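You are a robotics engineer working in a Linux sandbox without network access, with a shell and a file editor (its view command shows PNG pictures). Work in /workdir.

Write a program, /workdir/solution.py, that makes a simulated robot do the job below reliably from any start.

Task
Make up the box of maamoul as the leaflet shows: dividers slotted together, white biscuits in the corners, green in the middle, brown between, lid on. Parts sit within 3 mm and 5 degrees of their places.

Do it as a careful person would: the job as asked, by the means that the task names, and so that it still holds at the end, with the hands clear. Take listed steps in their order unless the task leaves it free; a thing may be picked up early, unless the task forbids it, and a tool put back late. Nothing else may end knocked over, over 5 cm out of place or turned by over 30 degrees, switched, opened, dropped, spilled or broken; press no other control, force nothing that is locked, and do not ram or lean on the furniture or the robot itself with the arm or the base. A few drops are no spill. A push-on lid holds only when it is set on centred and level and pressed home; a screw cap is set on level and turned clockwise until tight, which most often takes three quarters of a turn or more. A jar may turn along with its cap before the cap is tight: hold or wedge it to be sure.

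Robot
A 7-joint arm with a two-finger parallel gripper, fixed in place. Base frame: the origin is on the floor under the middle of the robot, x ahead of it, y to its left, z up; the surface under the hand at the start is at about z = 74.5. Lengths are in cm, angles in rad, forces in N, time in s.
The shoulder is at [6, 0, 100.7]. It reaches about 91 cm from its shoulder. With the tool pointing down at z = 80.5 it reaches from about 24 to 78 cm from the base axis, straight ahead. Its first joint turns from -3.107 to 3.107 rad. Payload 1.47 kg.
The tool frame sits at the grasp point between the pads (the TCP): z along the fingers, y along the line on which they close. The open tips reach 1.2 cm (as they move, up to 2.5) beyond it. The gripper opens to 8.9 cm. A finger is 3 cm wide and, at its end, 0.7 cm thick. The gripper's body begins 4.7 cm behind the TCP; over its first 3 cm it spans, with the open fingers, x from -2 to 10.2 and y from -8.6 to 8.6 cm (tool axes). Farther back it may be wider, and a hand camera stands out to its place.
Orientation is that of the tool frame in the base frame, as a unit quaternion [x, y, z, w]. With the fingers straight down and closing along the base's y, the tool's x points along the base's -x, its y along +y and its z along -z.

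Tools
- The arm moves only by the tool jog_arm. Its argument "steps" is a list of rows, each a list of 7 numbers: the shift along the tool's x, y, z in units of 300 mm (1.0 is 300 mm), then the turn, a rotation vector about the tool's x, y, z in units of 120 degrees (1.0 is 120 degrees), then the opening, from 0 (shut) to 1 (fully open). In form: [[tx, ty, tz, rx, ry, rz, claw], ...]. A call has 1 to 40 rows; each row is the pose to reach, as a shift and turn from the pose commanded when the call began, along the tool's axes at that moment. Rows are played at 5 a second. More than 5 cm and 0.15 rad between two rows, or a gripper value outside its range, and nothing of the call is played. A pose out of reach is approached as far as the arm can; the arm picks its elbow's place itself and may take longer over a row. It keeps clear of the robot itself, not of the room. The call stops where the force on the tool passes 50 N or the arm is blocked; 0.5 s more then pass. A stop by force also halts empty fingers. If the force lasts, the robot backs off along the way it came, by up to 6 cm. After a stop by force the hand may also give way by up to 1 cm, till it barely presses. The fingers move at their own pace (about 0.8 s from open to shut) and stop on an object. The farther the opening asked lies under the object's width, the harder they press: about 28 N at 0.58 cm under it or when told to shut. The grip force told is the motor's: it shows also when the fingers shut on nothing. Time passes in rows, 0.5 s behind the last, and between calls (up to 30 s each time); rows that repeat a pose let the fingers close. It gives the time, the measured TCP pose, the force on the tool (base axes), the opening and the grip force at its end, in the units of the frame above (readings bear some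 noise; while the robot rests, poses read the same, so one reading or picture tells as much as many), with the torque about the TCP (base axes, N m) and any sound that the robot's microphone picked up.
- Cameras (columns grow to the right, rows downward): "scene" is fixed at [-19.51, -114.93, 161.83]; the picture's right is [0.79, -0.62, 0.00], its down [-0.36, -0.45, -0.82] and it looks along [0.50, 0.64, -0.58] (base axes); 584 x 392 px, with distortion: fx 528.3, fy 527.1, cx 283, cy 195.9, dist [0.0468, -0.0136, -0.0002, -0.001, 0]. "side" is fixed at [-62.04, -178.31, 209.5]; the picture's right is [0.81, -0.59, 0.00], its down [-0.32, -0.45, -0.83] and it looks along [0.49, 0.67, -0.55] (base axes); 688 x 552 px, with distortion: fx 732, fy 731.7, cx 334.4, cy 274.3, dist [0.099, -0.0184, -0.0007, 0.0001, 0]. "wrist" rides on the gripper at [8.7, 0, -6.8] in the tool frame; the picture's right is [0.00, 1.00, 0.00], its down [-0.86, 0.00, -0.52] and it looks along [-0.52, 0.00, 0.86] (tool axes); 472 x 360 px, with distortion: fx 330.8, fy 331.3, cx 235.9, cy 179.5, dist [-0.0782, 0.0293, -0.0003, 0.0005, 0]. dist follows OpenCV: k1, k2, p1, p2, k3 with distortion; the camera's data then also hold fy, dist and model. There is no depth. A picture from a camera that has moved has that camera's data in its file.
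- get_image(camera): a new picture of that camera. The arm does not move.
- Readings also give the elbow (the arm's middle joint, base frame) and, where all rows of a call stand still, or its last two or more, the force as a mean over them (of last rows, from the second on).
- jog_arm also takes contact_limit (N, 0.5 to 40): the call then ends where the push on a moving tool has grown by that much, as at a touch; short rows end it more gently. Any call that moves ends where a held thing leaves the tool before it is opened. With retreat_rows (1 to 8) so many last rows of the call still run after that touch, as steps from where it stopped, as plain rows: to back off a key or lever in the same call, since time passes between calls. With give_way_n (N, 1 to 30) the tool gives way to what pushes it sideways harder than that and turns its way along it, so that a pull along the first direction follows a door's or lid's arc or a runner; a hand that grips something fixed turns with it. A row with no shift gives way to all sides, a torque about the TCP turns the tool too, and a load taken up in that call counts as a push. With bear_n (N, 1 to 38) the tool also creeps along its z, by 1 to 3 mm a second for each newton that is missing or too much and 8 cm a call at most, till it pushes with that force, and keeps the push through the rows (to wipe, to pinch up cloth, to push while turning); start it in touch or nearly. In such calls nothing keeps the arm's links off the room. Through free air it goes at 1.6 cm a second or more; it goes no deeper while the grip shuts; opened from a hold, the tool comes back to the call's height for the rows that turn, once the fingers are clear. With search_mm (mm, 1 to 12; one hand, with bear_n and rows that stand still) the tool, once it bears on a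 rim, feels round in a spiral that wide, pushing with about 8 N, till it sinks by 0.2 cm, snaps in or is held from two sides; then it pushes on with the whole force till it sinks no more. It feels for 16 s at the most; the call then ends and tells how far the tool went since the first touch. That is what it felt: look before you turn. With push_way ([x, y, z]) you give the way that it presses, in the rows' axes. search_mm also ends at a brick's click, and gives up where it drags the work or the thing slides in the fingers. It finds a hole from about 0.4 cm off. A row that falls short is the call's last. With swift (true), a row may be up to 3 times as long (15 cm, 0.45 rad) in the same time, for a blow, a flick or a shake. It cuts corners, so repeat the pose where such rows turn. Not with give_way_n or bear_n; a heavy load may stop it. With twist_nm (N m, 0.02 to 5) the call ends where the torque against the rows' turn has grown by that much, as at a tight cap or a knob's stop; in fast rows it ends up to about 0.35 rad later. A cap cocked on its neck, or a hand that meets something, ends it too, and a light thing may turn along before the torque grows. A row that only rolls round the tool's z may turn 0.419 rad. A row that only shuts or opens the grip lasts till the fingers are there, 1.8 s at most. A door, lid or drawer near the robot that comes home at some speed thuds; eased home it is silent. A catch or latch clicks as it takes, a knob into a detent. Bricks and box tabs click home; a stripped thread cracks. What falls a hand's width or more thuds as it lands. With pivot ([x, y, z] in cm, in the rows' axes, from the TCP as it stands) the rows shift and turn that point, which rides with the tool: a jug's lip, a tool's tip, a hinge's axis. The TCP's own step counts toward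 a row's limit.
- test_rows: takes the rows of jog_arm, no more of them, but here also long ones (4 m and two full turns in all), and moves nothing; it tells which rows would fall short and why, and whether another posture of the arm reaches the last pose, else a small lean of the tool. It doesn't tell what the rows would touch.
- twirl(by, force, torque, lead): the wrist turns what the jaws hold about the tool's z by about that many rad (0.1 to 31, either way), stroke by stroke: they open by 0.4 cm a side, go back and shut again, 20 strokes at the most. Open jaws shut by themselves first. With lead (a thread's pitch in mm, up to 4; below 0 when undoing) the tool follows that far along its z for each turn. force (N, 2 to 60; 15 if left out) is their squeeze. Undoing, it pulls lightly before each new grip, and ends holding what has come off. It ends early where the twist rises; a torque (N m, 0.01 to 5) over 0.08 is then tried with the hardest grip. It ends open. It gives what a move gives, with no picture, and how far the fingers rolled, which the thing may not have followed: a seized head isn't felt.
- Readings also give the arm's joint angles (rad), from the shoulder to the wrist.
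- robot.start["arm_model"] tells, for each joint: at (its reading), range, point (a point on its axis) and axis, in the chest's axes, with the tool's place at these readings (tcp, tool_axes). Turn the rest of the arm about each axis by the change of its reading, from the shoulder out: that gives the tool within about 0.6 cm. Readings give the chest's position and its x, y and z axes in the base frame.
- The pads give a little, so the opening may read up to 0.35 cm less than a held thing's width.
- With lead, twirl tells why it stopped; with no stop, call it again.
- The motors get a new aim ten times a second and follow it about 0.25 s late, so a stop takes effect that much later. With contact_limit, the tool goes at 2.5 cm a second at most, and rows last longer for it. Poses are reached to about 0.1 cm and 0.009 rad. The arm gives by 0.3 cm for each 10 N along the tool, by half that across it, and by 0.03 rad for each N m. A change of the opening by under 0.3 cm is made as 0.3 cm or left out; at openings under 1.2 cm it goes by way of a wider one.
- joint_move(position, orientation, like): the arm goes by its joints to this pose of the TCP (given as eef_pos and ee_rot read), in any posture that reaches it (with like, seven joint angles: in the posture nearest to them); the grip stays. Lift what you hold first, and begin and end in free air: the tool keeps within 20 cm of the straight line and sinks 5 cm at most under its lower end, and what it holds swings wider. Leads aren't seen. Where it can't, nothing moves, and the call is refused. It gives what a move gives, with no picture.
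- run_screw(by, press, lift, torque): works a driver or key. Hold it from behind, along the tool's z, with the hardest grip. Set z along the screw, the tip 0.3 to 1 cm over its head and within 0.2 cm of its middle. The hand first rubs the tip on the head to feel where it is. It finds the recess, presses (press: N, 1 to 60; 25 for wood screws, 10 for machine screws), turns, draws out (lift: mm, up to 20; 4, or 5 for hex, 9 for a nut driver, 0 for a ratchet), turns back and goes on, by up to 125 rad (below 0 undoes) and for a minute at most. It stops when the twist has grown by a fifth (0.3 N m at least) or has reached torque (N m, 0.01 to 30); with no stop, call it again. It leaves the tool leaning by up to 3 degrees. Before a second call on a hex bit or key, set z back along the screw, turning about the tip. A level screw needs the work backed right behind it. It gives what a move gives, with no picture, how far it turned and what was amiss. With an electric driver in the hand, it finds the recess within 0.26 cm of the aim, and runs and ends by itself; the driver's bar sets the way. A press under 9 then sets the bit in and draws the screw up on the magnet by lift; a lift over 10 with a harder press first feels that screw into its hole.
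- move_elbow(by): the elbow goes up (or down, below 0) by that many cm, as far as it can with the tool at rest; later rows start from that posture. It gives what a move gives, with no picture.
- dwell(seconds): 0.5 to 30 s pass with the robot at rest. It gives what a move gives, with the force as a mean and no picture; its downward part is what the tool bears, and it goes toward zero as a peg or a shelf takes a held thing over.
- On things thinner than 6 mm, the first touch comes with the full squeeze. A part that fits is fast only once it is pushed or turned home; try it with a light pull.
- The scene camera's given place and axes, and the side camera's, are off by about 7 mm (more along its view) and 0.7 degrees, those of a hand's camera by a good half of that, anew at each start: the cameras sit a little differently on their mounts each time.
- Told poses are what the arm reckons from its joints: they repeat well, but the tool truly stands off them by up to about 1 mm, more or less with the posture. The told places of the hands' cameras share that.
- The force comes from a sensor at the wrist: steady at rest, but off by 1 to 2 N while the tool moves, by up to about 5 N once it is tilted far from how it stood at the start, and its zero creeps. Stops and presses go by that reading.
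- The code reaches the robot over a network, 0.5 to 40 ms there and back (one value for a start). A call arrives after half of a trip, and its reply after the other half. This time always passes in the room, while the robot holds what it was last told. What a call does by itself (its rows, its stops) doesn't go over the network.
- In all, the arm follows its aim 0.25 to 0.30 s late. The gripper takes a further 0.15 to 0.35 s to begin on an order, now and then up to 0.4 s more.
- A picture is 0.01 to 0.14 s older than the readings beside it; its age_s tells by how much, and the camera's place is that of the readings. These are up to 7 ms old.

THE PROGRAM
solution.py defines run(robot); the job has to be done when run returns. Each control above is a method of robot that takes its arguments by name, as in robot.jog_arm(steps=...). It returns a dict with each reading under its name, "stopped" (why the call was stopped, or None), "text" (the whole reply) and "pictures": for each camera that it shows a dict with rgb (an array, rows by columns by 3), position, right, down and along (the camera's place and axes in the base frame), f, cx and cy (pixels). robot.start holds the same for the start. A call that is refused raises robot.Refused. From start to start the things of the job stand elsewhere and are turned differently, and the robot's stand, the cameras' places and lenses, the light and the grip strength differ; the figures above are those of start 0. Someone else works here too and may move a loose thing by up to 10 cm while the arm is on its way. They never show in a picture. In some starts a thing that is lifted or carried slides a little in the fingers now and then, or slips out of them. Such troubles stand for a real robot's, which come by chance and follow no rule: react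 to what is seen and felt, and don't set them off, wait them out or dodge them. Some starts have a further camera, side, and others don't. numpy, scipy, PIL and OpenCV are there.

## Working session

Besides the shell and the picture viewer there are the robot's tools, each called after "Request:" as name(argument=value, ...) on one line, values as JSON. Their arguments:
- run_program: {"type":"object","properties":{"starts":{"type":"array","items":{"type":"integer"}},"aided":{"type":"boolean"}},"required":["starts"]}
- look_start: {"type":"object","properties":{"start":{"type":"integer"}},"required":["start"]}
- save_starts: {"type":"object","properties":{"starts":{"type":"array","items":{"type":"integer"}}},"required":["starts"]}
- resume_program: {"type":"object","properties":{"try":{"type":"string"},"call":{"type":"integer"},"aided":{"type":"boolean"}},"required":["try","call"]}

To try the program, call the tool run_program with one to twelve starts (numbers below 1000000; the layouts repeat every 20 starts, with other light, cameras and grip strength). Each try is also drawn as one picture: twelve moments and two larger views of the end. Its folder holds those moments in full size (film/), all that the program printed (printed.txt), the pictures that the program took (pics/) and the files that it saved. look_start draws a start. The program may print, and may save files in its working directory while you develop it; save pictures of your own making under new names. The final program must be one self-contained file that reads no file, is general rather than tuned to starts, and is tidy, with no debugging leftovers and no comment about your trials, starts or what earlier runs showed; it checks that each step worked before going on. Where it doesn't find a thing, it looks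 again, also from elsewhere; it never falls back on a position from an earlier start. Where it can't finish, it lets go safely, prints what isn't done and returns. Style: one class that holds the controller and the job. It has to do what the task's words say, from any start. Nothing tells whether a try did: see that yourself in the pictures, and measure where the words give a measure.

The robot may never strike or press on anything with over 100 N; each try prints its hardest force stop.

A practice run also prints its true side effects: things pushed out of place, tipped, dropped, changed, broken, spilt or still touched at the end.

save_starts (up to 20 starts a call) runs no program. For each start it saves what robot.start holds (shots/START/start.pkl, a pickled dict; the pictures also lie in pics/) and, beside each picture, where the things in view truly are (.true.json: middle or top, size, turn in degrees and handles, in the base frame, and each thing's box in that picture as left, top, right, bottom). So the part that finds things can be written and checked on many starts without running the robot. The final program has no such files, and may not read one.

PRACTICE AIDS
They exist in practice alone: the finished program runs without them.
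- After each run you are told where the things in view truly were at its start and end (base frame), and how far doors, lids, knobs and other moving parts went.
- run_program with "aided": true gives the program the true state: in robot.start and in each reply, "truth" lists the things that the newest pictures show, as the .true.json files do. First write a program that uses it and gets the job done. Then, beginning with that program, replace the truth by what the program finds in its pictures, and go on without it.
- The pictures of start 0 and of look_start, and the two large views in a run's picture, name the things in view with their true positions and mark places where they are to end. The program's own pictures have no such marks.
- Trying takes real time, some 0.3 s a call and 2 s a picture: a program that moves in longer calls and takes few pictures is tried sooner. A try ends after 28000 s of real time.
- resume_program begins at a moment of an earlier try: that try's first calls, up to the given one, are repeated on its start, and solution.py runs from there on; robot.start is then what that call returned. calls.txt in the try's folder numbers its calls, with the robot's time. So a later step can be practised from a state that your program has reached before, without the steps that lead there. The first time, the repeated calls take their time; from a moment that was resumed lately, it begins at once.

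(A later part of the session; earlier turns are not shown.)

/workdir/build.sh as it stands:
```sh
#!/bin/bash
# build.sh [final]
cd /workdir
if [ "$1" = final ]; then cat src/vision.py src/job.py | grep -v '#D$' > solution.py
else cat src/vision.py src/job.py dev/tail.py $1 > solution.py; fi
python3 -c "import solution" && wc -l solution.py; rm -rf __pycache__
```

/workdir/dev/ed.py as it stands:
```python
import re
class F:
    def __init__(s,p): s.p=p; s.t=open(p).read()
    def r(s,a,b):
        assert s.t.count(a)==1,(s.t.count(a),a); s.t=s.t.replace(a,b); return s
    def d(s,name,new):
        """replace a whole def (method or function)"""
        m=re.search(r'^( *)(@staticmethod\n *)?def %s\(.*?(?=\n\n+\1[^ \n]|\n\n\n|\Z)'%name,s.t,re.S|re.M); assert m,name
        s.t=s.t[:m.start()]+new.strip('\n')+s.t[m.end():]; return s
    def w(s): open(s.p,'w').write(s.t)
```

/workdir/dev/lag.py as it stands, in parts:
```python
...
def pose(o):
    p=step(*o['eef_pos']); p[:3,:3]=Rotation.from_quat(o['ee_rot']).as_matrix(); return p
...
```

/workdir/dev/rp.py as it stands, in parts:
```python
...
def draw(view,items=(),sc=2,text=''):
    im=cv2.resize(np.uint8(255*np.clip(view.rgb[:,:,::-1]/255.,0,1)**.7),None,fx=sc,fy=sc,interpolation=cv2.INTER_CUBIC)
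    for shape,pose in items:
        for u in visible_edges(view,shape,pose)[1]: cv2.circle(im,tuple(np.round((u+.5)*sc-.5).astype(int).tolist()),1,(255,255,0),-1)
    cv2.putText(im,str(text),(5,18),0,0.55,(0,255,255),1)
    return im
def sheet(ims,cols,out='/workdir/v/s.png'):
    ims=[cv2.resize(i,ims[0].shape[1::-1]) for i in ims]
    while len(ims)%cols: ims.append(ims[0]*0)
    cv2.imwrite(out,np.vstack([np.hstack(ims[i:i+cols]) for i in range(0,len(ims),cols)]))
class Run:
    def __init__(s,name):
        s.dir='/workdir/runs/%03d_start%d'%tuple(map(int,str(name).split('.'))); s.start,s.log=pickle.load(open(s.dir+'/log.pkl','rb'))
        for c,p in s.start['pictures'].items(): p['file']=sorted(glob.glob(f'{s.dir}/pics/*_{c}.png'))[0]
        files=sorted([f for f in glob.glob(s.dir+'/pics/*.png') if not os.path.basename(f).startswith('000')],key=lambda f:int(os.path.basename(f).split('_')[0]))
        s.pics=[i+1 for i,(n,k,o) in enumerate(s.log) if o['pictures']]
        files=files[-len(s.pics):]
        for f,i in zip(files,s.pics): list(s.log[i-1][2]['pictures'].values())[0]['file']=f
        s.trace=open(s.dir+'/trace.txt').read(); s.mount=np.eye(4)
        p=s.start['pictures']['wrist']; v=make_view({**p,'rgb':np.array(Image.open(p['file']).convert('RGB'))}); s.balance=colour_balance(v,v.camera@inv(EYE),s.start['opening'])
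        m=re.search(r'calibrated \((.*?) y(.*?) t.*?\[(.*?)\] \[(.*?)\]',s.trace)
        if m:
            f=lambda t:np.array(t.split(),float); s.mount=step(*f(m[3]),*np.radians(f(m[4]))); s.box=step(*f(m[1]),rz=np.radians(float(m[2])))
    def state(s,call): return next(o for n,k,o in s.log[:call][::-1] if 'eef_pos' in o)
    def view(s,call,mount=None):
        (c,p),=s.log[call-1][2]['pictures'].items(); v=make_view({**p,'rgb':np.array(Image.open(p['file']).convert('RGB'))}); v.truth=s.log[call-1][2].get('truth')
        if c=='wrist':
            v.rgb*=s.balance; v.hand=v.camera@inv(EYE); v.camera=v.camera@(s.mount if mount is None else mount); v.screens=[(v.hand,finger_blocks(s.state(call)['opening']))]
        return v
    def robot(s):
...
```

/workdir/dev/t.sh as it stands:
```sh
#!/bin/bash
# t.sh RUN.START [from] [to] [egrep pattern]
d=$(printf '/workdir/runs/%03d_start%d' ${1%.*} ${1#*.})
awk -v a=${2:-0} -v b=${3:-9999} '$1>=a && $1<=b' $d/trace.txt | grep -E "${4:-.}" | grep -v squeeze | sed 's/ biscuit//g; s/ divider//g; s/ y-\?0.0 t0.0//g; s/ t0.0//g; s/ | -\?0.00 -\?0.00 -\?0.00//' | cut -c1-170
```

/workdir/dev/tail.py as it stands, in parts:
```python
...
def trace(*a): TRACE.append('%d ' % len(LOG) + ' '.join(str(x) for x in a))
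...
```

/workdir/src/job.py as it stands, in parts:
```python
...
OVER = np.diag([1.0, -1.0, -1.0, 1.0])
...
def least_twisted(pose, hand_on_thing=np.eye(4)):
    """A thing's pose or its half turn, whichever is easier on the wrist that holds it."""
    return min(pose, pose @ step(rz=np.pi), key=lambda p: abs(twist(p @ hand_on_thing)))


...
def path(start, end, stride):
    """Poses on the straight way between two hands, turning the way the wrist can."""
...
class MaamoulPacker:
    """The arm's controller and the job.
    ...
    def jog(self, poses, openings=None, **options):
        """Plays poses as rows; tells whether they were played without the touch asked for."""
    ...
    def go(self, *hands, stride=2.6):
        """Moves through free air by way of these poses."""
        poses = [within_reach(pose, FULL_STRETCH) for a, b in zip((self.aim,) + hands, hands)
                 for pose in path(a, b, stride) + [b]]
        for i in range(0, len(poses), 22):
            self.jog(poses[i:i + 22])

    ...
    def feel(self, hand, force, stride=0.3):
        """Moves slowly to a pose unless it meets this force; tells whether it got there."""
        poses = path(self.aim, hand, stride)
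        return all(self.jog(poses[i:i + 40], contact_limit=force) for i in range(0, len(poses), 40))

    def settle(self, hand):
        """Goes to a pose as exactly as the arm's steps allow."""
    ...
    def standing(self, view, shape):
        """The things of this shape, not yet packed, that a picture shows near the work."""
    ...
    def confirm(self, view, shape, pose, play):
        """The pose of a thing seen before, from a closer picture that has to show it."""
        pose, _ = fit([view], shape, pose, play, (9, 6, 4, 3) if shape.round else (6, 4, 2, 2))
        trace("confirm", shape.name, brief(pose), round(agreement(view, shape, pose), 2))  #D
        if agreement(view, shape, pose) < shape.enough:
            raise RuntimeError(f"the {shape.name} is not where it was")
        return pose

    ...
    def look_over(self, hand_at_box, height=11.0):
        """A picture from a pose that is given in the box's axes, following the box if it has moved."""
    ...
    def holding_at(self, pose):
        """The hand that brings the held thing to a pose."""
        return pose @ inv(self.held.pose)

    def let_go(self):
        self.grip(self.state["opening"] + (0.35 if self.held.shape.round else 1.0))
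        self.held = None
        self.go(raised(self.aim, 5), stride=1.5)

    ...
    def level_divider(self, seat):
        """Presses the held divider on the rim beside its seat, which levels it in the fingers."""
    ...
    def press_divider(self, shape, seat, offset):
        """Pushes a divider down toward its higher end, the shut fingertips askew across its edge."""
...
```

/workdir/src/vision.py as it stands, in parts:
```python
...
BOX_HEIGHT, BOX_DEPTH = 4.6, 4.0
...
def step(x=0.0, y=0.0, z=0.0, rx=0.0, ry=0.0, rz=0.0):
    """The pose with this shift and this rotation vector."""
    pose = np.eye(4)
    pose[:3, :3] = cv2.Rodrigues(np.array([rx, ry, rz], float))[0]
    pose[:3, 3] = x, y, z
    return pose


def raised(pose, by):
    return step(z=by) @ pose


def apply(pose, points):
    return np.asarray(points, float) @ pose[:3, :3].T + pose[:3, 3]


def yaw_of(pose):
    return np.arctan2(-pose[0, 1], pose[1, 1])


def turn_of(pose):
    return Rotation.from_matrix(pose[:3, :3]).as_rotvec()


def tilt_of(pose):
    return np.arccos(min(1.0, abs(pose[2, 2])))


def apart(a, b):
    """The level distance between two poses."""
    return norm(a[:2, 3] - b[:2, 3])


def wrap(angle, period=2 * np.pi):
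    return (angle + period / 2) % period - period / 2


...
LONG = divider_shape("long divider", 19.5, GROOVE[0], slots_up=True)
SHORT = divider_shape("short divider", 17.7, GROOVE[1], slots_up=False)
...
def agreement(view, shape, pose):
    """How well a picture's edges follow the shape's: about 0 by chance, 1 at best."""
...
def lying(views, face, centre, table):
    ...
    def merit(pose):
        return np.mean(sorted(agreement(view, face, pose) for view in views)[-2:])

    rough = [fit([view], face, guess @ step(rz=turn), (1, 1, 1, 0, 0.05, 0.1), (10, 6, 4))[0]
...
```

```bash
cd /workdir && cp keep/solution_031.py solution.py; for s in 119 120; do bash dev/t.sh 34.$s 0 999 'TEST|TROUBLE|RIM' | sed 's/TEST //; s/, /,/g'; done
```

```text
58 1 (0,0,0) 0 False [-2.0,1.2,3.7] [-0.25,0.08,-0.1] [5]
68 1 (0,0,0) 0.16 True [0.4,-0.5,-0.3] [0.0,0.06,0.0] [0]
74 1 (0.15,0,0) 0 False [-1.3,2.5,3.8] [-0.26,0.02,-0.02] [5]
85 1 (0.15,0,0) 0.16 True [0.0,-0.4,-0.3] [-0.04,-0.01,0.01] [0]
91 1 (-0.15,0,0) 0 True [0.1,-0.7,-0.3] [0.01,0.03,0.01] [2]
101 1 (-0.15,0,0) 0.16 True [0.0,0.0,-0.6] [-0.03,0.01,0.02] [0]
107 1 (0,0.13,0) 0 False [-0.1,0.1,-0.5] [-0.02,0.01,0.02] [1]
118 1 (0,0.13,0) 0.16 True [0.2,0.0,-0.7] [-0.04,0.04,0.01] [0]
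124 1 (0,-0.13,0) 0 True [1.4,0.4,-0.7] [-0.03,0.01,0.01] [0]
132 1 (0,-0.13,0) 0.16 True [0.0,0.1,-0.5] [-0.04,0.01,0.01] [0]
138 1 (0.25,0,0) 0 False [-1.0,1.8,5.5] [-0.33,0.09,-0.09] [4]
150 1 (0.25,0,0) 0.16 True [0.1,-0.1,-0.6] [-0.03,0.03,0.0] [0]
156 1 (-0.25,0,0) 0 False [-0.1,-2.2,1.3] [0.16,0.05,0.02] [4]
167 1 (-0.25,0,0) 0.16 True [0.3,0.0,-0.7] [-0.04,0.06,0.0] [1]
176 1 (0.1,0.08,0.008) 0 False [0.3,0.2,-0.1] [-0.07,0.08,0.0] [1]
186 1 (0.1,0.08,0.008) 0.16 False [-1.7,1.2,4.7] [-0.41,0.07,-0.1] [7]
214 ON THE RIM [-2.2,1.1,4.9] [0.0,-0.23,0.1]
222 ON THE RIM [-2.5,1.4,4.9] [-0.01,-0.27,0.06]
252 3 (0,0,0) 0 True [0.2,-0.2,-0.5] [0.02,0.04,0.02] [0]
259 3 (0,0,0) 0.16 True [0.5,-0.2,-0.4] [0.02,0.04,0.02] [0]
265 3 (0.15,0,0) 0 False [-1.1,0.3,5.2] [0.02,-0.21,0.06] [5]
275 3 (0.15,0,0) 0.16 True [0.4,-0.1,-0.7] [-0.01,0.04,0.02] [1]
284 3 (-0.15,0,0) 0 True [0.3,-0.2,-0.4] [0.0,0.04,0.02] [1]
294 3 (-0.15,0,0) 0.16 True [0.5,-0.1,-0.5] [-0.01,0.03,0.02] [1]
303 3 (0,0.13,0) 0 False [-0.2,0.1,0.7] [0.0,-0.04,0.03] [1]
313 3 (0,0.13,0) 0.16 True [1.5,-0.3,-0.4] [-0.01,0.06,0.03] [1]
323 3 (0,-0.13,0) 0 False [-2.9,1.0,5.1] [0.01,-0.24,0.0] [4]
334 3 (0,-0.13,0) 0.16 True [0.6,0.3,-0.6] [-0.02,0.07,0.0] [2]
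343 3 (0.25,0,0) 0 False [-1.7,-0.1,4.4] [-0.01,-0.25,0.02] [6]
353 3 (0.25,0,0) 0.16 False [-0.6,0.2,4.0] [0.0,-0.27,0.04] [9]
363 3 (-0.25,0,0) 0 False [2.3,-0.8,1.6] [-0.03,0.16,0.03] [4]
374 3 (-0.25,0,0) 0.16 True [0.5,-0.3,-0.5] [-0.04,0.07,0.08] [2]
384 3 (0.1,0.08,0.008) 0 False [-0.1,0.0,0.6] [-0.01,-0.03,0.03] [2]
394 3 (0.1,0.08,0.008) 0.16 False [0.0,0.3,5.7] [0.01,-0.27,0.08] [9]
402 ON THE RIM [-0.1,-0.6,0.0] [-0.01,0.08,-0.01]
412 ON THE RIM [-0.4,0.1,4.1] [0.03,-0.28,0.06]
420 ON THE RIM [-1.7,0.8,6.7] [0.0,-0.23,0.07]
429 ON THE RIM [-2.8,0.9,5.2] [0.03,-0.21,0.03]
438 ON THE RIM [-1.5,-0.1,4.6] [0.01,-0.29,0.0]
446 ON THE RIM [1.7,-0.6,2.2] [-0.03,0.26,-0.03]
450 TROUBLE the does not enter its grooves (56.03 -8.59 83.50 y0.5 t11.3) [0.6,-0.3,-0.5]
472 TROUBLE the short is not where it was (46.57 -38.74 81.18 y-2.8 t12.5) [0.2,-0.1,-0.5]
490 TROUBLE the short is not where it was (46.51 -38.76 81.21 y-2.6 t12.8) [0.5,-0.2,-0.3]
508 TROUBLE the fingers missed the fallen's edges (55.13 -20.77 77.86 y0.5 t8.8) [0.6,-0.1,-0.7]
530 TROUBLE the short is not where it was (46.50 -38.87 81.24 y-2.6 t12.5) [0.3,-0.3,-0.5]
548 TROUBLE the short is not where it was (46.46 -38.82 81.18 y-2.4 t12.5) [0.4,-0.6,-0.3]
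566 TROUBLE the short is not where it was (46.53 -38.89 81.25 y-2.7 t12.7) [0.4,-0.5,-0.8]
52 TROUBLE stopped in row 4: the held thing left the tool; the commanded pose is now the measured one (50.68 -0.27 84.10 y-1.6 t12.7) [0.0,-0.3,0.0]
78 1 (0,0,0) 0 False [-0.5,1.2,3.9] [-0.32,-0.01,-0.03] [7]
89 1 (0,0,0) 0.16 False [-1.4,0.0,4.5] [-0.35,0.05,0.0] [7]
98 1 (0.15,0,0) 0 False [-1.1,1.9,3.9] [-0.28,0.06,-0.1] [6]
108 1 (0.15,0,0) 0.16 True [0.7,0.1,0.0] [-0.07,0.05,0.02] [1]
117 1 (-0.15,0,0) 0 False [0.8,-1.0,2.2] [0.11,0.03,-0.06] [4]
127 1 (-0.15,0,0) 0.16 True [0.8,-0.5,1.9] [0.1,0.05,-0.05] [4]
137 1 (0,0.13,0) 0 False [0.5,0.6,0.1] [-0.09,0.07,-0.01] [1]
147 1 (0,0.13,0) 0.16 True [0.3,0.4,0.1] [-0.06,0.03,0.01] [1]
157 1 (0,-0.13,0) 0 False [0.2,0.1,2.9] [0.14,0.08,0.03] [4]
168 1 (0,-0.13,0) 0.16 True [0.4,-1.0,0.8] [-0.04,0.08,0.02] [1]
177 1 (0.25,0,0) 0 False [-0.9,1.7,6.5] [-0.39,0.11,-0.11] [5]
187 1 (0.25,0,0) 0.16 False [1.0,0.3,2.7] [-0.27,0.06,0.02] [8]
198 1 (-0.25,0,0) 0 False [0.2,-0.6,2.4] [0.19,0.05,0.02] [4]
208 1 (-0.25,0,0) 0.16 True [0.5,0.3,-0.1] [-0.06,0.06,-0.01] [2]
220 1 (0.1,0.08,0.008) 0 False [-0.7,3.2,5.6] [-0.39,0.07,-0.14] [5]
232 1 (0.1,0.08,0.008) 0.16 True [0.7,0.4,-0.2] [-0.06,0.08,-0.02] [2]
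283 3 (0,0,0) 0 True [0.1,-0.7,-0.6] [0.12,-0.01,0.03] [1]
293 3 (0,0,0) 0.16 False [-0.7,0.4,4.3] [0.09,-0.24,0.06] [8]
302 3 (0.15,0,0) 0 False [-1.6,-0.2,4.6] [0.14,-0.27,0.06] [5]
312 3 (0.15,0,0) 0.16 True [0.9,-0.9,-0.4] [0.11,0.09,0.0] [1]
321 3 (-0.15,0,0) 0 False [2.4,-0.4,3.4] [0.06,0.38,0.02] [3]
333 3 (-0.15,0,0) 0.16 True [0.4,-0.5,-0.1] [0.11,0.05,0.01] [1]
342 3 (0,0.13,0) 0 False [0.5,-0.5,0.2] [0.09,0.06,0.03] [1]
353 3 (0,0.13,0) 0.16 True [0.5,-0.3,-0.1] [0.06,0.07,0.01] [1]
365 3 (0,-0.13,0) 0 False [-2.4,0.6,5.3] [0.12,-0.27,0.02] [3]
375 3 (0,-0.13,0) 0.16 True [0.6,-0.9,-0.2] [0.11,0.06,0.02] [1]
384 3 (0.25,0,0) 0 False [-0.4,0.2,4.4] [0.11,-0.22,0.06] [5]
394 3 (0.25,0,0) 0.16 False [0.4,0.0,4.5] [0.13,-0.23,0.05] [7]
404 3 (-0.25,0,0) 0 False [1.7,-1.2,3.2] [0.12,0.33,-0.04] [5]
416 3 (-0.25,0,0) 0.16 True [1.2,-0.7,-0.3] [0.14,0.09,0.02] [2]
425 3 (0.1,0.08,0.008) 0 False [-1.7,-1.2,3.8] [0.14,-0.1,0.05] [6]
435 3 (0.1,0.08,0.008) 0.16 True [1.5,-0.6,0.2] [0.13,0.09,0.0] [2]
443 ON THE RIM [-1.9,-0.8,3.0] [0.16,-0.13,0.03]
```

```bash
cd /workdir; grep -H 'ON THE RIM' runs/01[578]_*/trace.txt runs/030*/trace.txt | sed 's#runs/##;s#/trace.txt##;s/ON THE RIM//'; bash dev/t.sh 34.119 236 530 'confirm|found|FALLEN'; grep -h 'confirm .* divider' runs/01[578]_*/trace.txt runs/03[02]*/trace.txt | awk '{print $NF}' | sort -n | uniq -c | head -8 | tr '\n' ';'; python3 - <<'E'
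import sys; sys.argv=['x']
exec(open('dev/rp.py').read().split("if __name__")[0])
R=Run('34.119'); ims=[]
for m in re.finditer(r'^(\d+) confirm short divider \((\S+) (\S+) (\S+) y(\S+)',R.trace,re.M):
    c=int(m[1])
    if 240<c<473: ims.append(draw(R.view(c),[(SHORT,step(*map(float,m.groups()[1:4]),rz=np.radians(float(m[5]))))],sc=2,text=c)[:,300:650])
sheet(ims,len(ims))
E
```

```text
017_start11:91  [-2.7, -1.7, 4.9] [0.19, -0.2, -0.02]
017_start8:53  [-1.4, 2.3, 3.8] [-0.21, -0.03, -0.06]
018_start17:92  [-3.1, 0.1, 3.6] [0.03, -0.34, 0.02]
018_start19:91  [-2.4, 0.5, 3.4] [-0.05, -0.17, -0.06]
018_start20:53  [-2.2, 1.6, 4.1] [-0.23, 0.03, 0.03]
018_start20:82  [-2.5, 1.5, 5.5] [0.06, -0.32, 0.09]
018_start20:110  [-3.0, 1.2, 6.3] [0.02, -0.25, 0.01]
018_start21:34  [-1.3, 0.8, 3.8] [-0.2, 0.02, -0.04]
030_start7:299  [2.4, -0.6, 2.6] [0.0, 0.2, 0.03]
239 found short [('(45.37 -39.02 77.63 y177.5)', 0.93)]
241 confirm short (45.34 -39.03 77.67 y-2.6) 1.0
243 confirm short (45.35 -39.05 77.68 y-2.5) 0.92
468 found short [('(45.29 -38.77 77.62 y177.4)', 0.88)]
470 confirm short (45.26 -38.78 77.63 y-2.6) 0.99
472 confirm short (45.26 -38.77 77.64 y-2.6) 0.65
486 found short [('(45.27 -38.77 77.68 y177.4)', 0.9)]
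488 confirm short (45.28 -38.80 77.66 y-2.5) 0.99
490 confirm short (45.27 -38.78 77.66 y-2.6) 0.63
504 FALLEN (55.12 -20.99 76.75 | -53.01 -0.26 0.66) (-0.00 -0.75 0.78 | 44.14 -0.00 0.00) [0.72, 0.55, 0.09, 0.01, 0.09, 0.22]
526 found short [('(45.30 -38.78 77.65 y177.4)', 0.89)]
528 confirm short (45.28 -38.79 77.65 y-2.5) 0.99
530 confirm short (45.26 -38.78 77.65 y-2.6) 0.65
      1 0.77;      1 0.79;      6 0.81;      4 0.83;      8 0.84;      7 0.85;      6 0.86;      9 0.87;
```

View /workdir/v/s.png

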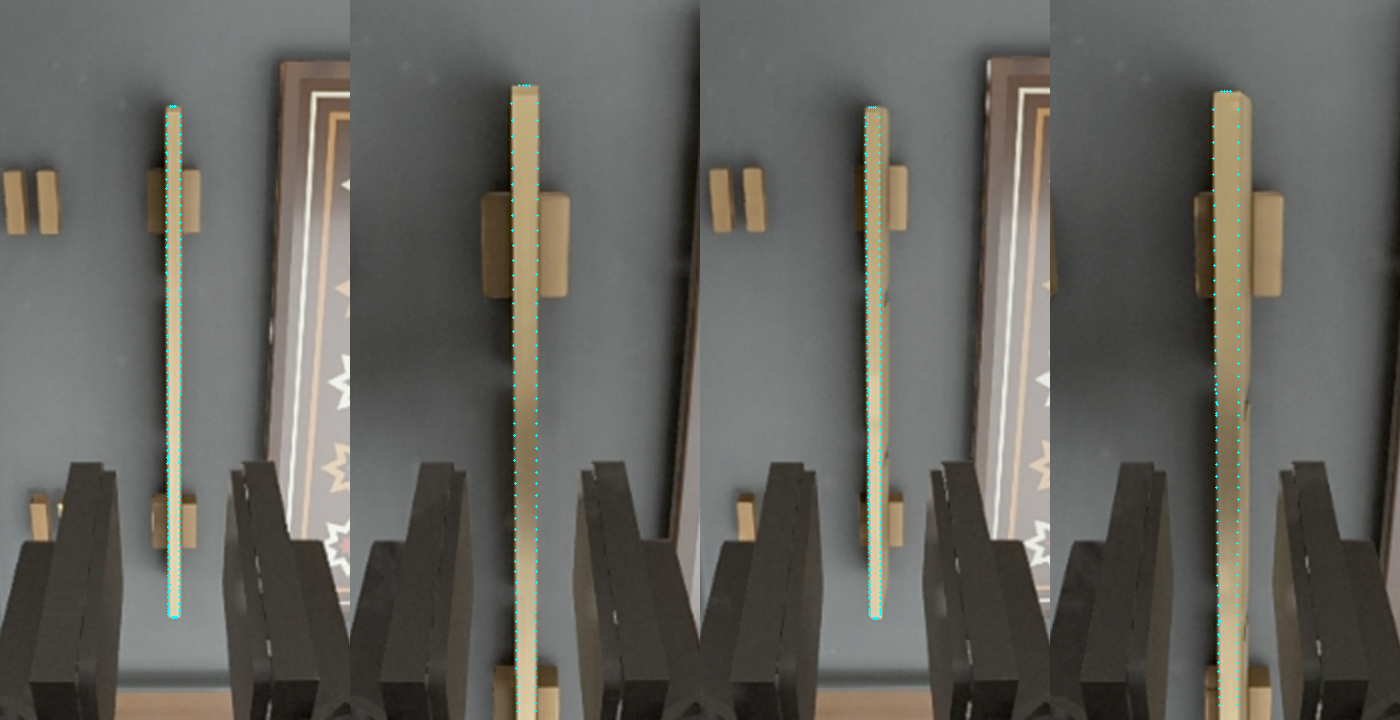

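```bash
cd /workdir && python3 - <<'E'
import numpy as np
rng=np.random.default_rng(0); N=4000
k=np.arange(39)
def score(x,y,s=1,W=12):
    x,y=np.round(x,1),np.round(y,1); t=np.arange(0,38,.5); x,y=np.interp(t,k,x),np.interp(t,k,y)
    ex,ey,ew=rng.normal(0,.08*s,N),rng.normal(0,.06*s,N),abs(rng.normal(0,.035,N)); t0=rng.uniform(0,38-W,N)
    ok=(abs(x+ex[:,None])<.08)&(abs(y+ey[:,None])<.12-ew[:,None])&(t>t0[:,None])&(t<t0[:,None]+W)
    return round((ok[:,1:]&ok[:,:-1]).any(1).mean(),3)
P={'straight':(0*k,0*k),'circle':(.16*np.cos(k),.128*np.sin(k)),'small':(.11*np.cos(.8*k),.07*np.sin(.8*k))}
for a in (.13,.18):
  for b in (.07,.12):
    for w,u in ((.8,.35),(.8,.5),(.6,1.2),(.55,1.3),(1,.45)): P['lis',a,b,w,u]=(a*np.sin(w*k),b*np.sin(u*k))
    P['ros',a,b]=(a*np.sin(.8*k)*np.cos(.25*k),b*np.sin(.8*k)*np.sin(.25*k))
R=sorted(((score(*p),score(*p,1.6),n) for n,p in P.items()),key=lambda r:-r[0]-r[1])
for r in R[:6]+[r for r in R if isinstance(r[2],str)]: print(r)
E
```

```text
(np.float64(0.917), np.float64(0.804), ('lis', 0.18, 0.12, 0.6, 1.2))
(np.float64(0.926), np.float64(0.789), ('lis', 0.18, 0.07, 0.6, 1.2))
(np.float64(0.941), np.float64(0.748), ('lis', 0.13, 0.12, 0.6, 1.2))
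(np.float64(0.88), np.float64(0.766), ('lis', 0.18, 0.12, 0.55, 1.3))
(np.float64(0.918), np.float64(0.726), ('lis', 0.13, 0.12, 0.55, 1.3))
(np.float64(0.921), np.float64(0.714), ('lis', 0.13, 0.07, 0.6, 1.2))
(np.float64(0.9), np.float64(0.689), 'small')
(np.float64(0.836), np.float64(0.745), 'circle')
(np.float64(0.576), np.float64(0.299), 'straight')
```

```bash
cd /workdir && python3 - <<'E'
import sys; sys.path.insert(0,'dev')
from ed import F
f=F('src/job.py')
f.d('slot_in','''    def enter_grooves(self, mouth):
        """Sinks the held divider past the grooves' mouths, searching in small figures of eight.

        Gives whether it went in, and the torque about the fingers, which tells which end caught.
        """
        self.settle(self.holding_at(raised(mouth, 0.7)))
        free = self.state
        eights = [mouth @ step(0.17 * np.sin(0.6 * i), 0.1 * np.sin(1.2 * i), z)
                  for i, z in enumerate(np.linspace(0.15, -0.35, 38))]
        sunk = (self.jog([self.holding_at(pose) for pose in eights], contact_limit=10)
                and self.feel(self.holding_at(raised(mouth, -1)), 10, stride=0.2))
        torque = np.subtract(self.state["wrist_torque"], free["wrist_torque"]) @ mouth[:3, 1]
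        trace("ENTER", sunk, self.state["force"], round(torque, 2))  #D
        return sunk and self.state["force"][2] < free["force"][2] + 2, torque

    def slot_in(self, seat):
        """Brings the held divider over its grooves and pushes it home."""
        shape, seat = self.held.shape, inv(self.box) @ least_twisted(self.box @ seat)
        along = -0.04
        for across, turn in ((0, 0), (0, 0), (0.1, 0), (-0.1, 0), (0, 0.008), (0, -0.008)):
            self.look_over(self.holding_at(raised(seat, BOX_DEPTH + 1.2)), 9.5)
            mouth = self.box @ seat @ step(along, across, BOX_DEPTH, rz=turn)
            entered, torque = self.enter_grooves(mouth)
            if entered:
                home = self.holding_at(mouth)[2, 3] - BOX_DEPTH
                # Fingers on a short divider have to stay above the long one that they cross.
                lowest = home + (-0.6 if shape is LONG else 1.55)
                self.feel(raised(self.aim, lowest - self.aim[2, 3]), 12, stride=0.25)
                trace("short by", round(self.hand[2, 3] - home, 2), self.state["force"], self.state["wrist_torque"])  #D
                if self.hand[2, 3] < home + 2.2:
                    self.let_go()
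                    self.press_divider(shape, seat, step())
                    return
            trace("ON THE RIM", self.state["force"], self.state["wrist_torque"])  #D
            along = np.clip(along + 0.3 * torque, -0.2, 0.15)
            self.go(raised(self.aim, 2.5), stride=0.6)
            self.level_divider(seat)
        raise RuntimeError("the divider does not enter its grooves")
''')
f.r('''        if agreement(view, shape, pose) < shape.enough:
            raise RuntimeError(f"the {shape.name} is not where it was")''','''        if agreement(view, shape, pose) < (0.5 if shape.thin else shape.enough):
            raise RuntimeError(f"the {shape.name} is not where it was")''')
f.w()
F('src/vision.py').r('''        return np.mean(sorted(agreement(view, face, pose) for view in views)[-2:])
''','''        return np.mean(sorted(agreement(view, face, pose) for view in views)[-2:]) * (tilt_of(pose) < 0.7)
''').w()
E
cat > dev/x13.py <<'E'

_pack, _see = MaamoulPacker.pack, MaamoulPacker.see_held
BIAS = np.random.default_rng().normal(0, 1, (4, 3)) * (.09, .06, .003)
def pack(self, shape, seat, **k):
    if shape.thin: trace("BIAS", BIAS[len(self.packed)]); _pack(self, shape, seat, **k)
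def see_held(self, view):
    _see(self, view); b = -BIAS[len(self.packed)]
    self.held.pose = self.held.pose @ step(b[0], b[1], rz=b[2])
MaamoulPacker.pack, MaamoulPacker.see_held = pack, see_held
E
./build.sh dev/x13.py
```

```text
1372 solution.py
```

Request:
run_program(starts=[119,120,20], aided=true)

```text
start 119: the program ran to its end; ended at 427 s after 183 calls; force stops 0; side effects: none; picture: runs/035_start119/film.png
truly, at the start (base frame, cm): inlaid box middle [54.5, -18.3, 76.8], turned -92.0 degrees; long divider middle [49.5, 5.2, 76.3], turned 0.0 degrees; short divider middle [45.6, -34.4, 76.3], turned -3.0 degrees; long divider middle [49.5, 0.4, 76.3], turned 0.0 degrees; short divider middle [45.4, -39.0, 76.3], turned -3.0 degrees; walnut maamoul middle [42.0, 23.4, 76.3], turned -90.0 degrees; walnut maamoul middle [42.0, 17.4, 76.3], turned -53.0 degrees; walnut maamoul middle [49.5, 23.4, 76.3], turned -16.0 degrees; walnut maamoul middle [57.0, 23.4, 76.3], turned 21.0 degrees; date maamoul middle [42.0, 11.4, 76.0], turned -90.0 degrees; date maamoul middle [49.5, 17.4, 76.0], turned -53.0 degrees; date maamoul middle [49.5, 11.4, 76.0], turned -16.0 degrees; date maamoul middle [57.0, 17.4, 76.0], turned 21.0 degrees; pistachio maamoul middle [57.0, 11.4, 76.1], turned -90.0 degrees; inlaid box lid middle [44.9, -51.6, 76.6], turned -3.0 degrees; balcony door left sash middle [63.9, 44.1, 110.7], slid to 0.0 (shut 0.0, open 60.0)
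truly, at the end (base frame, cm): inlaid box middle [54.2, -18.6, 76.8], turned -92.0 degrees; long divider middle [49.5, 5.2, 76.3], turned 0.0 degrees; short divider middle [45.6, -34.4, 76.3], turned -3.0 degrees; long divider middle [49.8, 3.0, 75.2], turned 0.0 degrees; short divider middle [45.4, -39.0, 76.3], turned -3.0 degrees; walnut maamoul middle [42.0, 23.4, 76.3], turned -90.0 degrees; walnut maamoul middle [42.0, 17.4, 76.3], turned -53.0 degrees; walnut maamoul middle [49.5, 23.4, 76.3], turned -16.0 degrees; walnut maamoul middle [57.0, 23.4, 76.3], turned 21.0 degrees; date maamoul middle [42.0, 11.4, 76.0], turned -90.0 degrees; date maamoul middle [49.5, 17.4, 76.0], turned -53.0 degrees; date maamoul middle [49.5, 11.4, 76.0], turned -16.0 degrees; date maamoul middle [57.0, 17.4, 76.0], turned 21.0 degrees; pistachio maamoul middle [57.0, 11.4, 76.1], turned -90.0 degrees; inlaid box lid middle [44.9, -51.6, 76.6], turned -3.0 degrees; maamoul tray middle [49.5, 12.2, 75.1], turned -90.0 degrees
truly, parts that move: balcony door left sash slides from 0 (shut) to 600 (open) mm: 0 at the start, 0 to 0 on the way, 0 at the end
Trouble with a long divider: the divider does not enter its grooves
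Trouble with a long divider: the fingers met something on their way
Trouble with a long divider: the fingers met something on their way
Trouble with a long divider: the fingers met something on their way
Trouble with a long divider: the fingers met something on their way
Trouble with a long divider: the fingers met something on their way
Trouble with a long divider: the fingers met something on their way
Stopped: a long divider could not be put in its place. Not in place: long divider, long divider, short divider, short divider, white biscuit, white biscuit, white biscuit, white biscuit, brown biscuit, brown biscuit, brown biscuit, brown biscuit, green biscuit, lid.

start 120: the program ran to its end; ended at 237 s after 108 calls; force stops 0; side effects: none; picture: runs/035_start120/film.png
truly, at the start (base frame, cm): inlaid box middle [47.3, -21.8, 76.8], turned -90.0 degrees; long divider middle [48.4, 0.3, 76.3], turned 1.0 degrees; short divider middle [47.1, -41.5, 76.3], turned -8.0 degrees; long divider middle [48.5, -4.5, 76.3], turned 1.0 degrees; short divider middle [46.5, -46.0, 76.3], turned -8.0 degrees; walnut maamoul middle [40.6, 18.4, 76.3], turned -89.0 degrees; walnut maamoul middle [40.7, 12.4, 76.3], turned -52.0 degrees; walnut maamoul middle [48.1, 18.5, 76.3], turned -15.0 degrees; walnut maamoul middle [55.6, 18.6, 76.3], turned 22.0 degrees; date maamoul middle [40.8, 6.4, 76.0], turned -89.0 degrees; date maamoul middle [48.2, 12.5, 76.0], turned -52.0 degrees; date maamoul middle [47.0, 5.3, 76.0], turned -123.0 degrees; date maamoul middle [55.7, 12.6, 76.0], turned 22.0 degrees; pistachio maamoul middle [56.7, 4.8, 76.1], turned -99.0 degrees; inlaid box lid middle [44.8, -58.5, 76.6], turned -8.0 degrees; maamoul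 tray middle [48.3, 7.3, 75.1], turned -89.0 degrees
truly, at the end (base frame, cm): inlaid box middle [47.5, -21.8, 76.8], turned -91.0 degrees; long divider middle [44.6, -21.8, 76.4], turned -91.0 degrees; short divider middle [47.5, -25.0, 76.4], turned -1.0 degrees; long divider middle [50.4, -21.8, 76.4], turned -91.0 degrees; short divider middle [47.6, -18.6, 76.4], turned -1.0 degrees; walnut maamoul middle [40.6, 18.4, 76.3], turned -89.0 degrees; walnut maamoul middle [40.7, 12.4, 76.3], turned -52.0 degrees; walnut maamoul middle [48.1, 18.5, 76.3], turned -15.0 degrees; walnut maamoul middle [55.6, 18.6, 76.3], turned 22.0 degrees; date maamoul middle [40.8, 6.4, 76.0], turned -89.0 degrees; date maamoul middle [48.2, 12.5, 76.0], turned -52.0 degrees; date maamoul middle [47.0, 5.3, 76.0], turned -123.0 degrees; date maamoul middle [55.7, 12.6, 76.0], turned 22.0 degrees; pistachio maamoul middle [56.7, 4.8, 76.1], turned -99.0 degrees; inlaid box lid middle [44.8, -58.5, 76.6], turned -8.0 degrees; maamoul tray middle [48.3, 7.3, 75.1], turned -89.0 degrees
The box is made up.

start 20: the program ran to its end; ended at 294 s after 138 calls; force stops 0; side effects: none; picture: runs/035_start20/film.png
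truly, at the start (base frame, cm): inlaid box middle [47.3, -21.8, 76.8], turned -90.0 degrees; long divider middle [48.4, 0.3, 76.3], turned 1.0 degrees; short divider middle [47.1, -41.5, 76.3], turned -8.0 degrees; long divider middle [48.5, -4.5, 76.3], turned 1.0 degrees; short divider middle [46.5, -46.0, 76.3], turned -8.0 degrees; walnut maamoul middle [40.6, 18.4, 76.3], turned -89.0 degrees; walnut maamoul middle [40.7, 12.4, 76.3], turned -52.0 degrees; walnut maamoul middle [48.1, 18.5, 76.3], turned -15.0 degrees; walnut maamoul middle [55.6, 18.6, 76.3], turned 22.0 degrees; date maamoul middle [40.8, 6.4, 76.0], turned -89.0 degrees; date maamoul middle [48.2, 12.5, 76.0], turned -52.0 degrees; date maamoul middle [47.0, 5.3, 76.0], turned -123.0 degrees; date maamoul middle [55.7, 12.6, 76.0], turned 22.0 degrees; pistachio maamoul middle [56.7, 4.8, 76.1], turned -99.0 degrees; inlaid box lid middle [44.8, -58.5, 76.6], turned -8.0 degrees
truly, at the end (base frame, cm): inlaid box middle [47.4, -21.9, 76.8], turned -89.0 degrees; long divider middle [44.5, -22.0, 76.4], turned -89.0 degrees; short divider middle [47.4, -25.2, 76.4], turned 0.0 degrees; long divider middle [50.3, -21.9, 76.4], turned -89.0 degrees; short divider middle [47.4, -18.8, 76.4], turned 1.0 degrees; walnut maamoul middle [40.6, 18.3, 76.3], turned -89.0 degrees; walnut maamoul middle [40.7, 12.3, 76.3], turned -52.0 degrees; walnut maamoul middle [48.1, 18.5, 76.3], turned -15.0 degrees; walnut maamoul middle [55.6, 18.6, 76.3], turned 22.0 degrees; date maamoul middle [40.8, 6.3, 76.0], turned -89.0 degrees; date maamoul middle [48.2, 12.5, 76.0], turned -52.0 degrees; date maamoul middle [47.0, 5.3, 76.0], turned -123.0 degrees; date maamoul middle [55.7, 12.6, 76.0],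 turned 22.0 degrees; pistachio maamoul middle [56.7, 4.8, 76.1], turned -99.0 degrees; inlaid box lid middle [44.8, -58.5, 76.6], turned -8.0 degrees; maamoul tray middle [48.3, 7.3, 75.1], turned -89.0 degrees
The box is made up.
```

```bash
cd /workdir && cp keep/solution_031.py solution.py; for s in 119 120 20; do bash dev/t.sh 35.$s 0 999 'BIAS|ENTER|TROUBLE|short by|seated' | sed -E 's/^[0-9]+ //; s/, /,/g; s/seated \w+ \(\S+ \S+/seat(/; s/short by (\S+) (\S+) .*/by \1 \2/' | tr '\n' ' ' | sed 's/BIAS/\nB/g'; done
```

```text
B [-0.003  0.182  0.005] ENTER False [0.0,0.1,0.3] -0.07 ENTER True [-2.1,1.5,7.3] -0.25 ENTER False [-0.5,0.7,0.2] -0.03 ENTER False [-0.1,0.3,0.3] -0.05 ENTER False [0.0,0.0,-0.8] 0.14 ENTER False [-0.3,0.0,0.3] 0.14 TROUBLE the does not enter its grooves (64.37 -21.07 82.42 y-89.7 t12.9) [-0.2,0.0,-0.8] seat( 0.78 | -0.00 -4.13 -0.00) 0.14 TROUBLE the fingers met something on their way (49.75 2.85 80.04 y0.6 t1.2) [0.1,-0.2,-0.1] seat( 0.18 | -0.00 -3.25 -0.00) 0.13 TROUBLE the fingers met something on their way (47.76 2.85 80.03 y0.3 t1.4) [0.5,0.0,0.0] seat( 0.23 | 0.00 -3.61 0.00) 0.13 TROUBLE the fingers met something on their way (52.75 2.96 80.01 y0.5 t1.5) [-0.3,-0.1,0.5] seat( 0.20 | -0.00 -3.45 0.00) 0.14 TROUBLE the fingers met something on their way (50.76 2.98 80.03 y0.3 t1.5) [0.3,0.0,-0.2] seat( 0.23 | 0.00 -3.44 -0.00) 0.13 TROUBLE the fingers met something on their way (47.73 2.97 80.02 y0.3 t1.8) [0.1,0.0,0.2] seat( 0.18 | -0.00 -3.20 -0.00) 0.12 TROUBLE the fingers met something on their way (50.72 2.94 80.02 y0.6 t1.8) [0.3,0.0,0.3] 
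B [ 0.002  0.044 -0.001] ENTER True [0.2,0.4,0.0] -0.03 by -0.01 [-0.1,0.6,0.7] seat( 0.09 | 0.00 0.01 0.00) 0.9 
B [-0.069 -0.039 -0.004] ENTER True [0.1,0.2,0.0] -0.02 by -0.0 [0.2,0.3,0.2] seat( -0.03 | 0.00 0.08 0.00) 0.94 
B [0.146 0.017 0.004] ENTER True [0.1,-0.3,0.0] 0.04 by 1.58 [0.2,-0.4,0.2] seat( 0.07 | -0.00 -0.33 -0.00) 0.95 
B [-0.044  0.074 -0.002] ENTER True [0.2,-0.2,0.3] -0.0 by 1.6 [0.1,-0.5,-0.1] seat( -0.06 | -0.00 -0.11 0.00) 0.96 
B [-0.034  0.001  0.   ] ENTER True [-0.4,0.4,0.5] 0.04 by 0.14 [-0.1,0.0,0.6] seat( 0.00 | 0.00 0.07 0.00) 0.88 
B [0.187 0.086 0.004] ENTER True [-1.4,0.7,5.3] -0.34 ENTER True [-0.2,-0.3,-0.2] -0.08 by 0.24 [-0.2,0.2,0.9] seat( -0.05 | 0.00 0.09 -0.00) 0.95 
B [ 0.042 -0.011  0.009] ENTER True [0.6,-0.4,0.6] 0.06 by 1.57 [-0.4,-0.1,0.3] seat( 0.00 | 0.00 0.11 -0.00) 0.96 
B [ 0.003  0.034 -0.003] ENTER True [0.5,0.1,0.8] 0.1 by 1.61 [0.4,0.0,0.5] seat( 0.03 | -0.00 0.01 -0.00) 0.97 
```

```bash
cd /workdir && python3 - <<'E'
import sys; sys.path.insert(0,'dev')
from ed import F
f=F('src/job.py')
f.r('((0, 0), (0, 0), (0.1, 0), (-0.1, 0), (0, 0.008), (0, -0.008))','((0, 0), (0, 0), (0.16, 0), (-0.16, 0), (0, 0.01), (0, -0.01))')
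f.r('0.1 * np.sin(1.2 * i)','0.13 * np.sin(1.2 * i)')
f.r('''        if face is None:
            return False
''','''        if face is None:
            return False
        # Of two dividers that crowd each other, the other one is tried after each touch.
        if len(self.blocked) % 2 and any(apart(face, p) < 7 for p in self.standing(views[1], shape)):
            return False
''')
f.r('"""Lifts a divider that has fallen flat; tells whether there is one."""','"""Lifts a divider that has fallen flat, if there is one to be had; tells whether it did."""')
f.w()
E
cp dev/x13.py dev/x14.py; cat >> dev/x14.py <<'E'
BIAS[0] = BIAS[1] = (0, .182, .005)
_slot = MaamoulPacker.slot_in
def slot_in(self, seat):
    if not self.upset:
        self.upset.add(LONG.name); self.held.source = self.held.source @ step(y=0.25, z=0.3, rx=-0.2); raise RuntimeError("test")
    _slot(self, seat)
MaamoulPacker.slot_in = slot_in
E
./build.sh dev/x14.py
```

```text
1382 solution.py
```

Request:
run_program(starts=[119], aided=true)

```text
start 119: the program ran to its end; ended at 527 s after 241 calls; force stops 0; side effects: none; picture: runs/036_start119/film.png
truly, at the start (base frame, cm): inlaid box middle [54.5, -18.3, 76.8], turned -92.0 degrees; long divider middle [49.5, 5.2, 76.3], turned 0.0 degrees; short divider middle [45.6, -34.4, 76.3], turned -3.0 degrees; long divider middle [49.5, 0.4, 76.3], turned 0.0 degrees; short divider middle [45.4, -39.0, 76.3], turned -3.0 degrees; walnut maamoul middle [42.0, 23.4, 76.3], turned -90.0 degrees; walnut maamoul middle [42.0, 17.4, 76.3], turned -53.0 degrees; walnut maamoul middle [49.5, 23.4, 76.3], turned -16.0 degrees; walnut maamoul middle [57.0, 23.4, 76.3], turned 21.0 degrees; date maamoul middle [42.0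, 11.4, 76.0], turned -90.0 degrees; date maamoul middle [49.5, 17.4, 76.0], turned -53.0 degrees; date maamoul middle [49.5, 11.4, 76.0], turned -16.0 degrees; date maamoul middle [57.0, 17.4, 76.0], turned 21.0 degrees; pistachio maamoul middle [57.0, 11.4, 76.1], turned -90.0 degrees; inlaid box lid middle [44.9, -51.6, 76.6], turned -3.0 degrees; balcony door left sash middle [63.9, 44.1, 110.7], slid to 0.0 (shut 0.0, open 60.0)
truly, at the end (base frame, cm): inlaid box middle [54.5, -18.4, 76.8], turned -91.0 degrees; long divider middle [51.6, -18.3, 76.4], turned -91.0 degrees; short divider middle [54.5, -21.6, 76.4], turned -1.0 degrees; long divider middle [57.4, -18.5, 76.4], turned -91.0 degrees; short divider middle [54.6, -15.2, 76.4], turned -1.0 degrees; walnut maamoul middle [42.0, 23.4, 76.3], turned -90.0 degrees; walnut maamoul middle [42.0, 17.4, 76.3], turned -53.0 degrees; walnut maamoul middle [49.5, 23.4, 76.3], turned -16.0 degrees; walnut maamoul middle [57.0, 23.4, 76.3], turned 21.0 degrees; date maamoul middle [42.0, 11.4, 76.0], turned -90.0 degrees; date maamoul middle [49.5, 17.4, 76.0], turned -53.0 degrees; date maamoul middle [49.5, 11.4, 76.0], turned -16.0 degrees; date maamoul middle [57.0, 17.4, 76.0], turned 21.0 degrees; pistachio maamoul middle [57.0, 11.4, 76.1], turned -90.0 degrees; inlaid box lid middle [44.9, -51.6, 76.6], turned -3.0 degrees; maamoul tray middle [49.5, 12.1, 75.1], turned -90.0 degrees
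truly, parts that move: balcony door left sash slides from 0 (shut) to 600 (open) mm: 0 at the start, 0 to 0 on the way, 0 at the end
Trouble with a long divider: test
Trouble with a long divider: the divider does not enter its grooves
The box is made up.
```

```bash
cd /workdir; cp keep/solution_031.py solution.py; bash dev/t.sh 36.119 0 999 'BIAS|ENTER|TROUBLE|FALLEN|STOOD' | sed -E 's/^[0-9]+ //; s/, /,/g' | cut -c1-48 | tr '\n' ' ' | sed 's/BIAS/\nB/g'
```

```text
B [0.    0.182 0.005] TROUBLE test (51.53 0.43 79.53 y-0.1 t12.5) [0.2 ENTER True [0.1,-0.3,3.4] -0.31 ENTER False [-0.3,0.6,1.2] 0.1 ENTER False [-1.0,0.6,1.9] 0.02 ENTER False [-0.6,0.4,0.8] 0.21 ENTER False [0.0,0.0,-0.8] -0.01 ENTER False [0.5,0.3,-0.7] 0.19 TROUBLE the does not enter its grooves (64.29 -2 ENTER True [0.4,-0.1,-0.7] 0.01 
B [0.    0.182 0.005] ENTER True [0.3,0.0,-0.6] -0.01 
B [-0.102  0.139 -0.003] ENTER True [0.2,0.0,-0.3] -0.01 
B [ 0.103 -0.103  0.006] ENTER True [0.6,0.4,4.8] -0.38 ENTER True [0.6,-0.1,-0.5] 0.03 
```

```bash
cd /workdir && cat > dev/a2.py <<'E'
import sys; a=sys.argv; sys.argv=['x']
exec(open('dev/rp.py').read().split("if __name__")[0])
R=Run(a[1]); p=MaamoulPacker(R.robot()); box=None
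def hand(c):
    o=R.state(c); h=step(*o['eef_pos']+p.reading_bias); h[:3,:3]=Rotation.from_quat(o['ee_rot']).as_matrix(); return h@OVER
for l in R.trace.splitlines():
    w=l.split()
    if w[1]=='box': box=step(float(w[2][1:]),float(w[3]),float(w[4]),rz=np.radians(float(w[5][1:])))
    if w[1]=='held': held=' '.join(w[4:6]+w[10:12])
    if w[1]=='levelled': print('     lev',*w[2:])
    if w[1]=='ENTER' and int(w[0])<int(a[2]):
        c=int(w[0]); c0=max(i for i in range(c-3,c+1) if len(R.log[i-1][1].get('steps',[]))==38)
        def rel(c):
            h=inv(box)@hand(c); foot=apply(h,(0,0,-3.45)); return '%.2f %.2f %.2f roll%.1f pitch%.1f yaw%.2f'%(*foot,np.degrees(h[2,1]),np.degrees(np.arcsin(h[2,0])),np.degrees(wrap(yaw_of(h),np.pi/2)))
        print(c,'box %.2f %.2f %.1f'%(*box[:2,3],np.degrees(yaw_of(box))),held,'|',rel(c0-1),'>',rel(c)[:17],w[2],w[-1],(R.log[c0-1][2]['stopped'] or '')[11:17])
E
python3 dev/a2.py 36.119 190; python3 dev/a2.py 35.119 100 | grep -v lev
```

```text
62 box 54.39 -18.35 -91.6 (-0.07 -0.00 0.07) 0.98 | 2.93 3.09 0.81 roll-0.2 pitch12.7 yaw0.19 > 2.98 3.11 -0.80 r True -0.31 
     lev (-2.22 -0.22 -0.31 | 0.07 12.25 -0.19)
73 box 54.55 -18.34 -91.9 (-0.10 0.20 0.36) 0.96 | 2.81 3.04 0.70 roll-0.0 pitch12.4 yaw-0.06 > 2.88 3.16 -0.01 r False 0.1 
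     lev (-2.34 -0.35 -0.27 | 0.29 12.35 -0.40)
82 box 54.53 -18.34 -91.9 (0.07 -0.10 0.09) 0.28 | 2.85 3.64 0.71 roll-0.3 pitch12.3 yaw0.89 > 2.86 3.66 0.00 ro False 0.02 
     lev (-2.16 -0.67 0.39 | 0.12 12.18 -0.74)
93 box 54.43 -18.37 -91.5 (-0.24 0.19 0.83) 0.23 | 2.88 3.60 -0.04 roll-0.3 pitch12.3 yaw1.30 > 2.86 3.61 -0.04 r False 0.21 row 3:
     lev (-2.20 -0.79 0.40 | 0.08 12.26 -1.16)
102 box 54.39 -18.36 -91.3 (-0.00 0.31 1.29) 0.32 | 2.98 3.95 0.01 roll-0.1 pitch12.3 yaw1.94 > 3.04 4.15 -0.03 r False -0.01 row 14
     lev (-2.06 -1.03 1.34 | -0.23 12.42 -1.49)
113 box 54.48 -18.37 -91.4 (0.02 -0.13 -0.41) 0.04 | 3.06 4.14 -0.79 roll1.0 pitch12.5 yaw1.18 > 3.07 4.05 -1.30 r False 0.19 row 3:
     lev (-2.11 -1.36 1.45 | -0.65 12.33 -1.62)
147 box 54.14 -18.34 -91.6 (-0.05 -0.00 0.13) 0.93 | 2.82 3.06 0.79 roll-0.1 pitch12.6 yaw0.04 > 2.89 3.04 -0.88 r True 0.01 
178 box 54.37 -18.38 -91.3 (-0.06 -0.00 0.11) 0.96 | 2.86 -2.77 0.80 roll-0.1 pitch12.8 yaw0.06 > 2.80 -2.72 -0.96  True -0.01 
     lev (-1.63 0.18 -0.34 | 0.08 12.40 -0.36)
36 box 54.41 -18.34 -91.6 (-0.04 0.01 0.26) 0.96 | 2.89 3.10 0.67 roll-0.1 pitch12.6 yaw0.29 > 2.88 3.12 -0.09 r False -0.07 row 36
46 box 54.47 -18.37 -91.8 (0.07 0.20 0.57) 0.96 | 2.86 3.14 0.76 roll-0.5 pitch12.7 yaw0.20 > 2.84 3.18 -0.68 r True -0.25 
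56 box 54.53 -18.38 -92.0 (0.06 0.17 0.50) 0.96 | 2.77 3.18 0.70 roll-0.9 pitch12.3 yaw0.11 > 2.71 3.19 -0.15 r False -0.03 
66 box 54.61 -18.53 -92.0 (-0.13 -0.15 -0.10) 0.31 | 2.89 3.28 0.60 roll-0.6 pitch12.4 yaw0.79 > 2.93 3.34 -0.04 r False -0.05 
74 box 54.41 -18.59 -91.4 (0.09 0.08 0.78) 0.31 | 2.75 3.73 0.05 roll-0.9 pitch12.5 yaw1.71 > 2.52 3.76 -0.25 r False 0.14 row 4:
82 box 54.38 -18.63 -91.2 (-0.21 0.29 1.27) 0.32 | 2.84 3.90 0.08 roll-0.9 pitch12.8 yaw1.18 > 2.91 4.03 -0.09 r False 0.14 row 14Traceback (most recent call last):
  File "/workdir/dev/a2.py", line 8, in <module>
    if w[1]=='box': box=step(float(w[2][1:]),float(w[3]),float(w[4]),rz=np.radians(float(w[5][1:])))
       ~^^^
IndexError: list index out of range
```

```bash
cd /workdir && python3 - <<'E'
import sys; sys.path.insert(0,'dev')
from ed import F
F('src/job.py').r('''        self.held.pose = inv(self.hand) @ self.box @ wall
''','''        pose = inv(self.hand) @ self.box @ wall
        self.held.pose = step(x=pose[0, 3], z=pose[2, 3], ry=turn_of(pose)[1])
''').w()
E
sed -i 's/step(y=0.25, z=0.3, rx=-0.2)/step(y=1.2, z=0.2, rx=-0.3)/' dev/x14.py
./build.sh dev/x14.py
```

```text
1383 solution.py
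```

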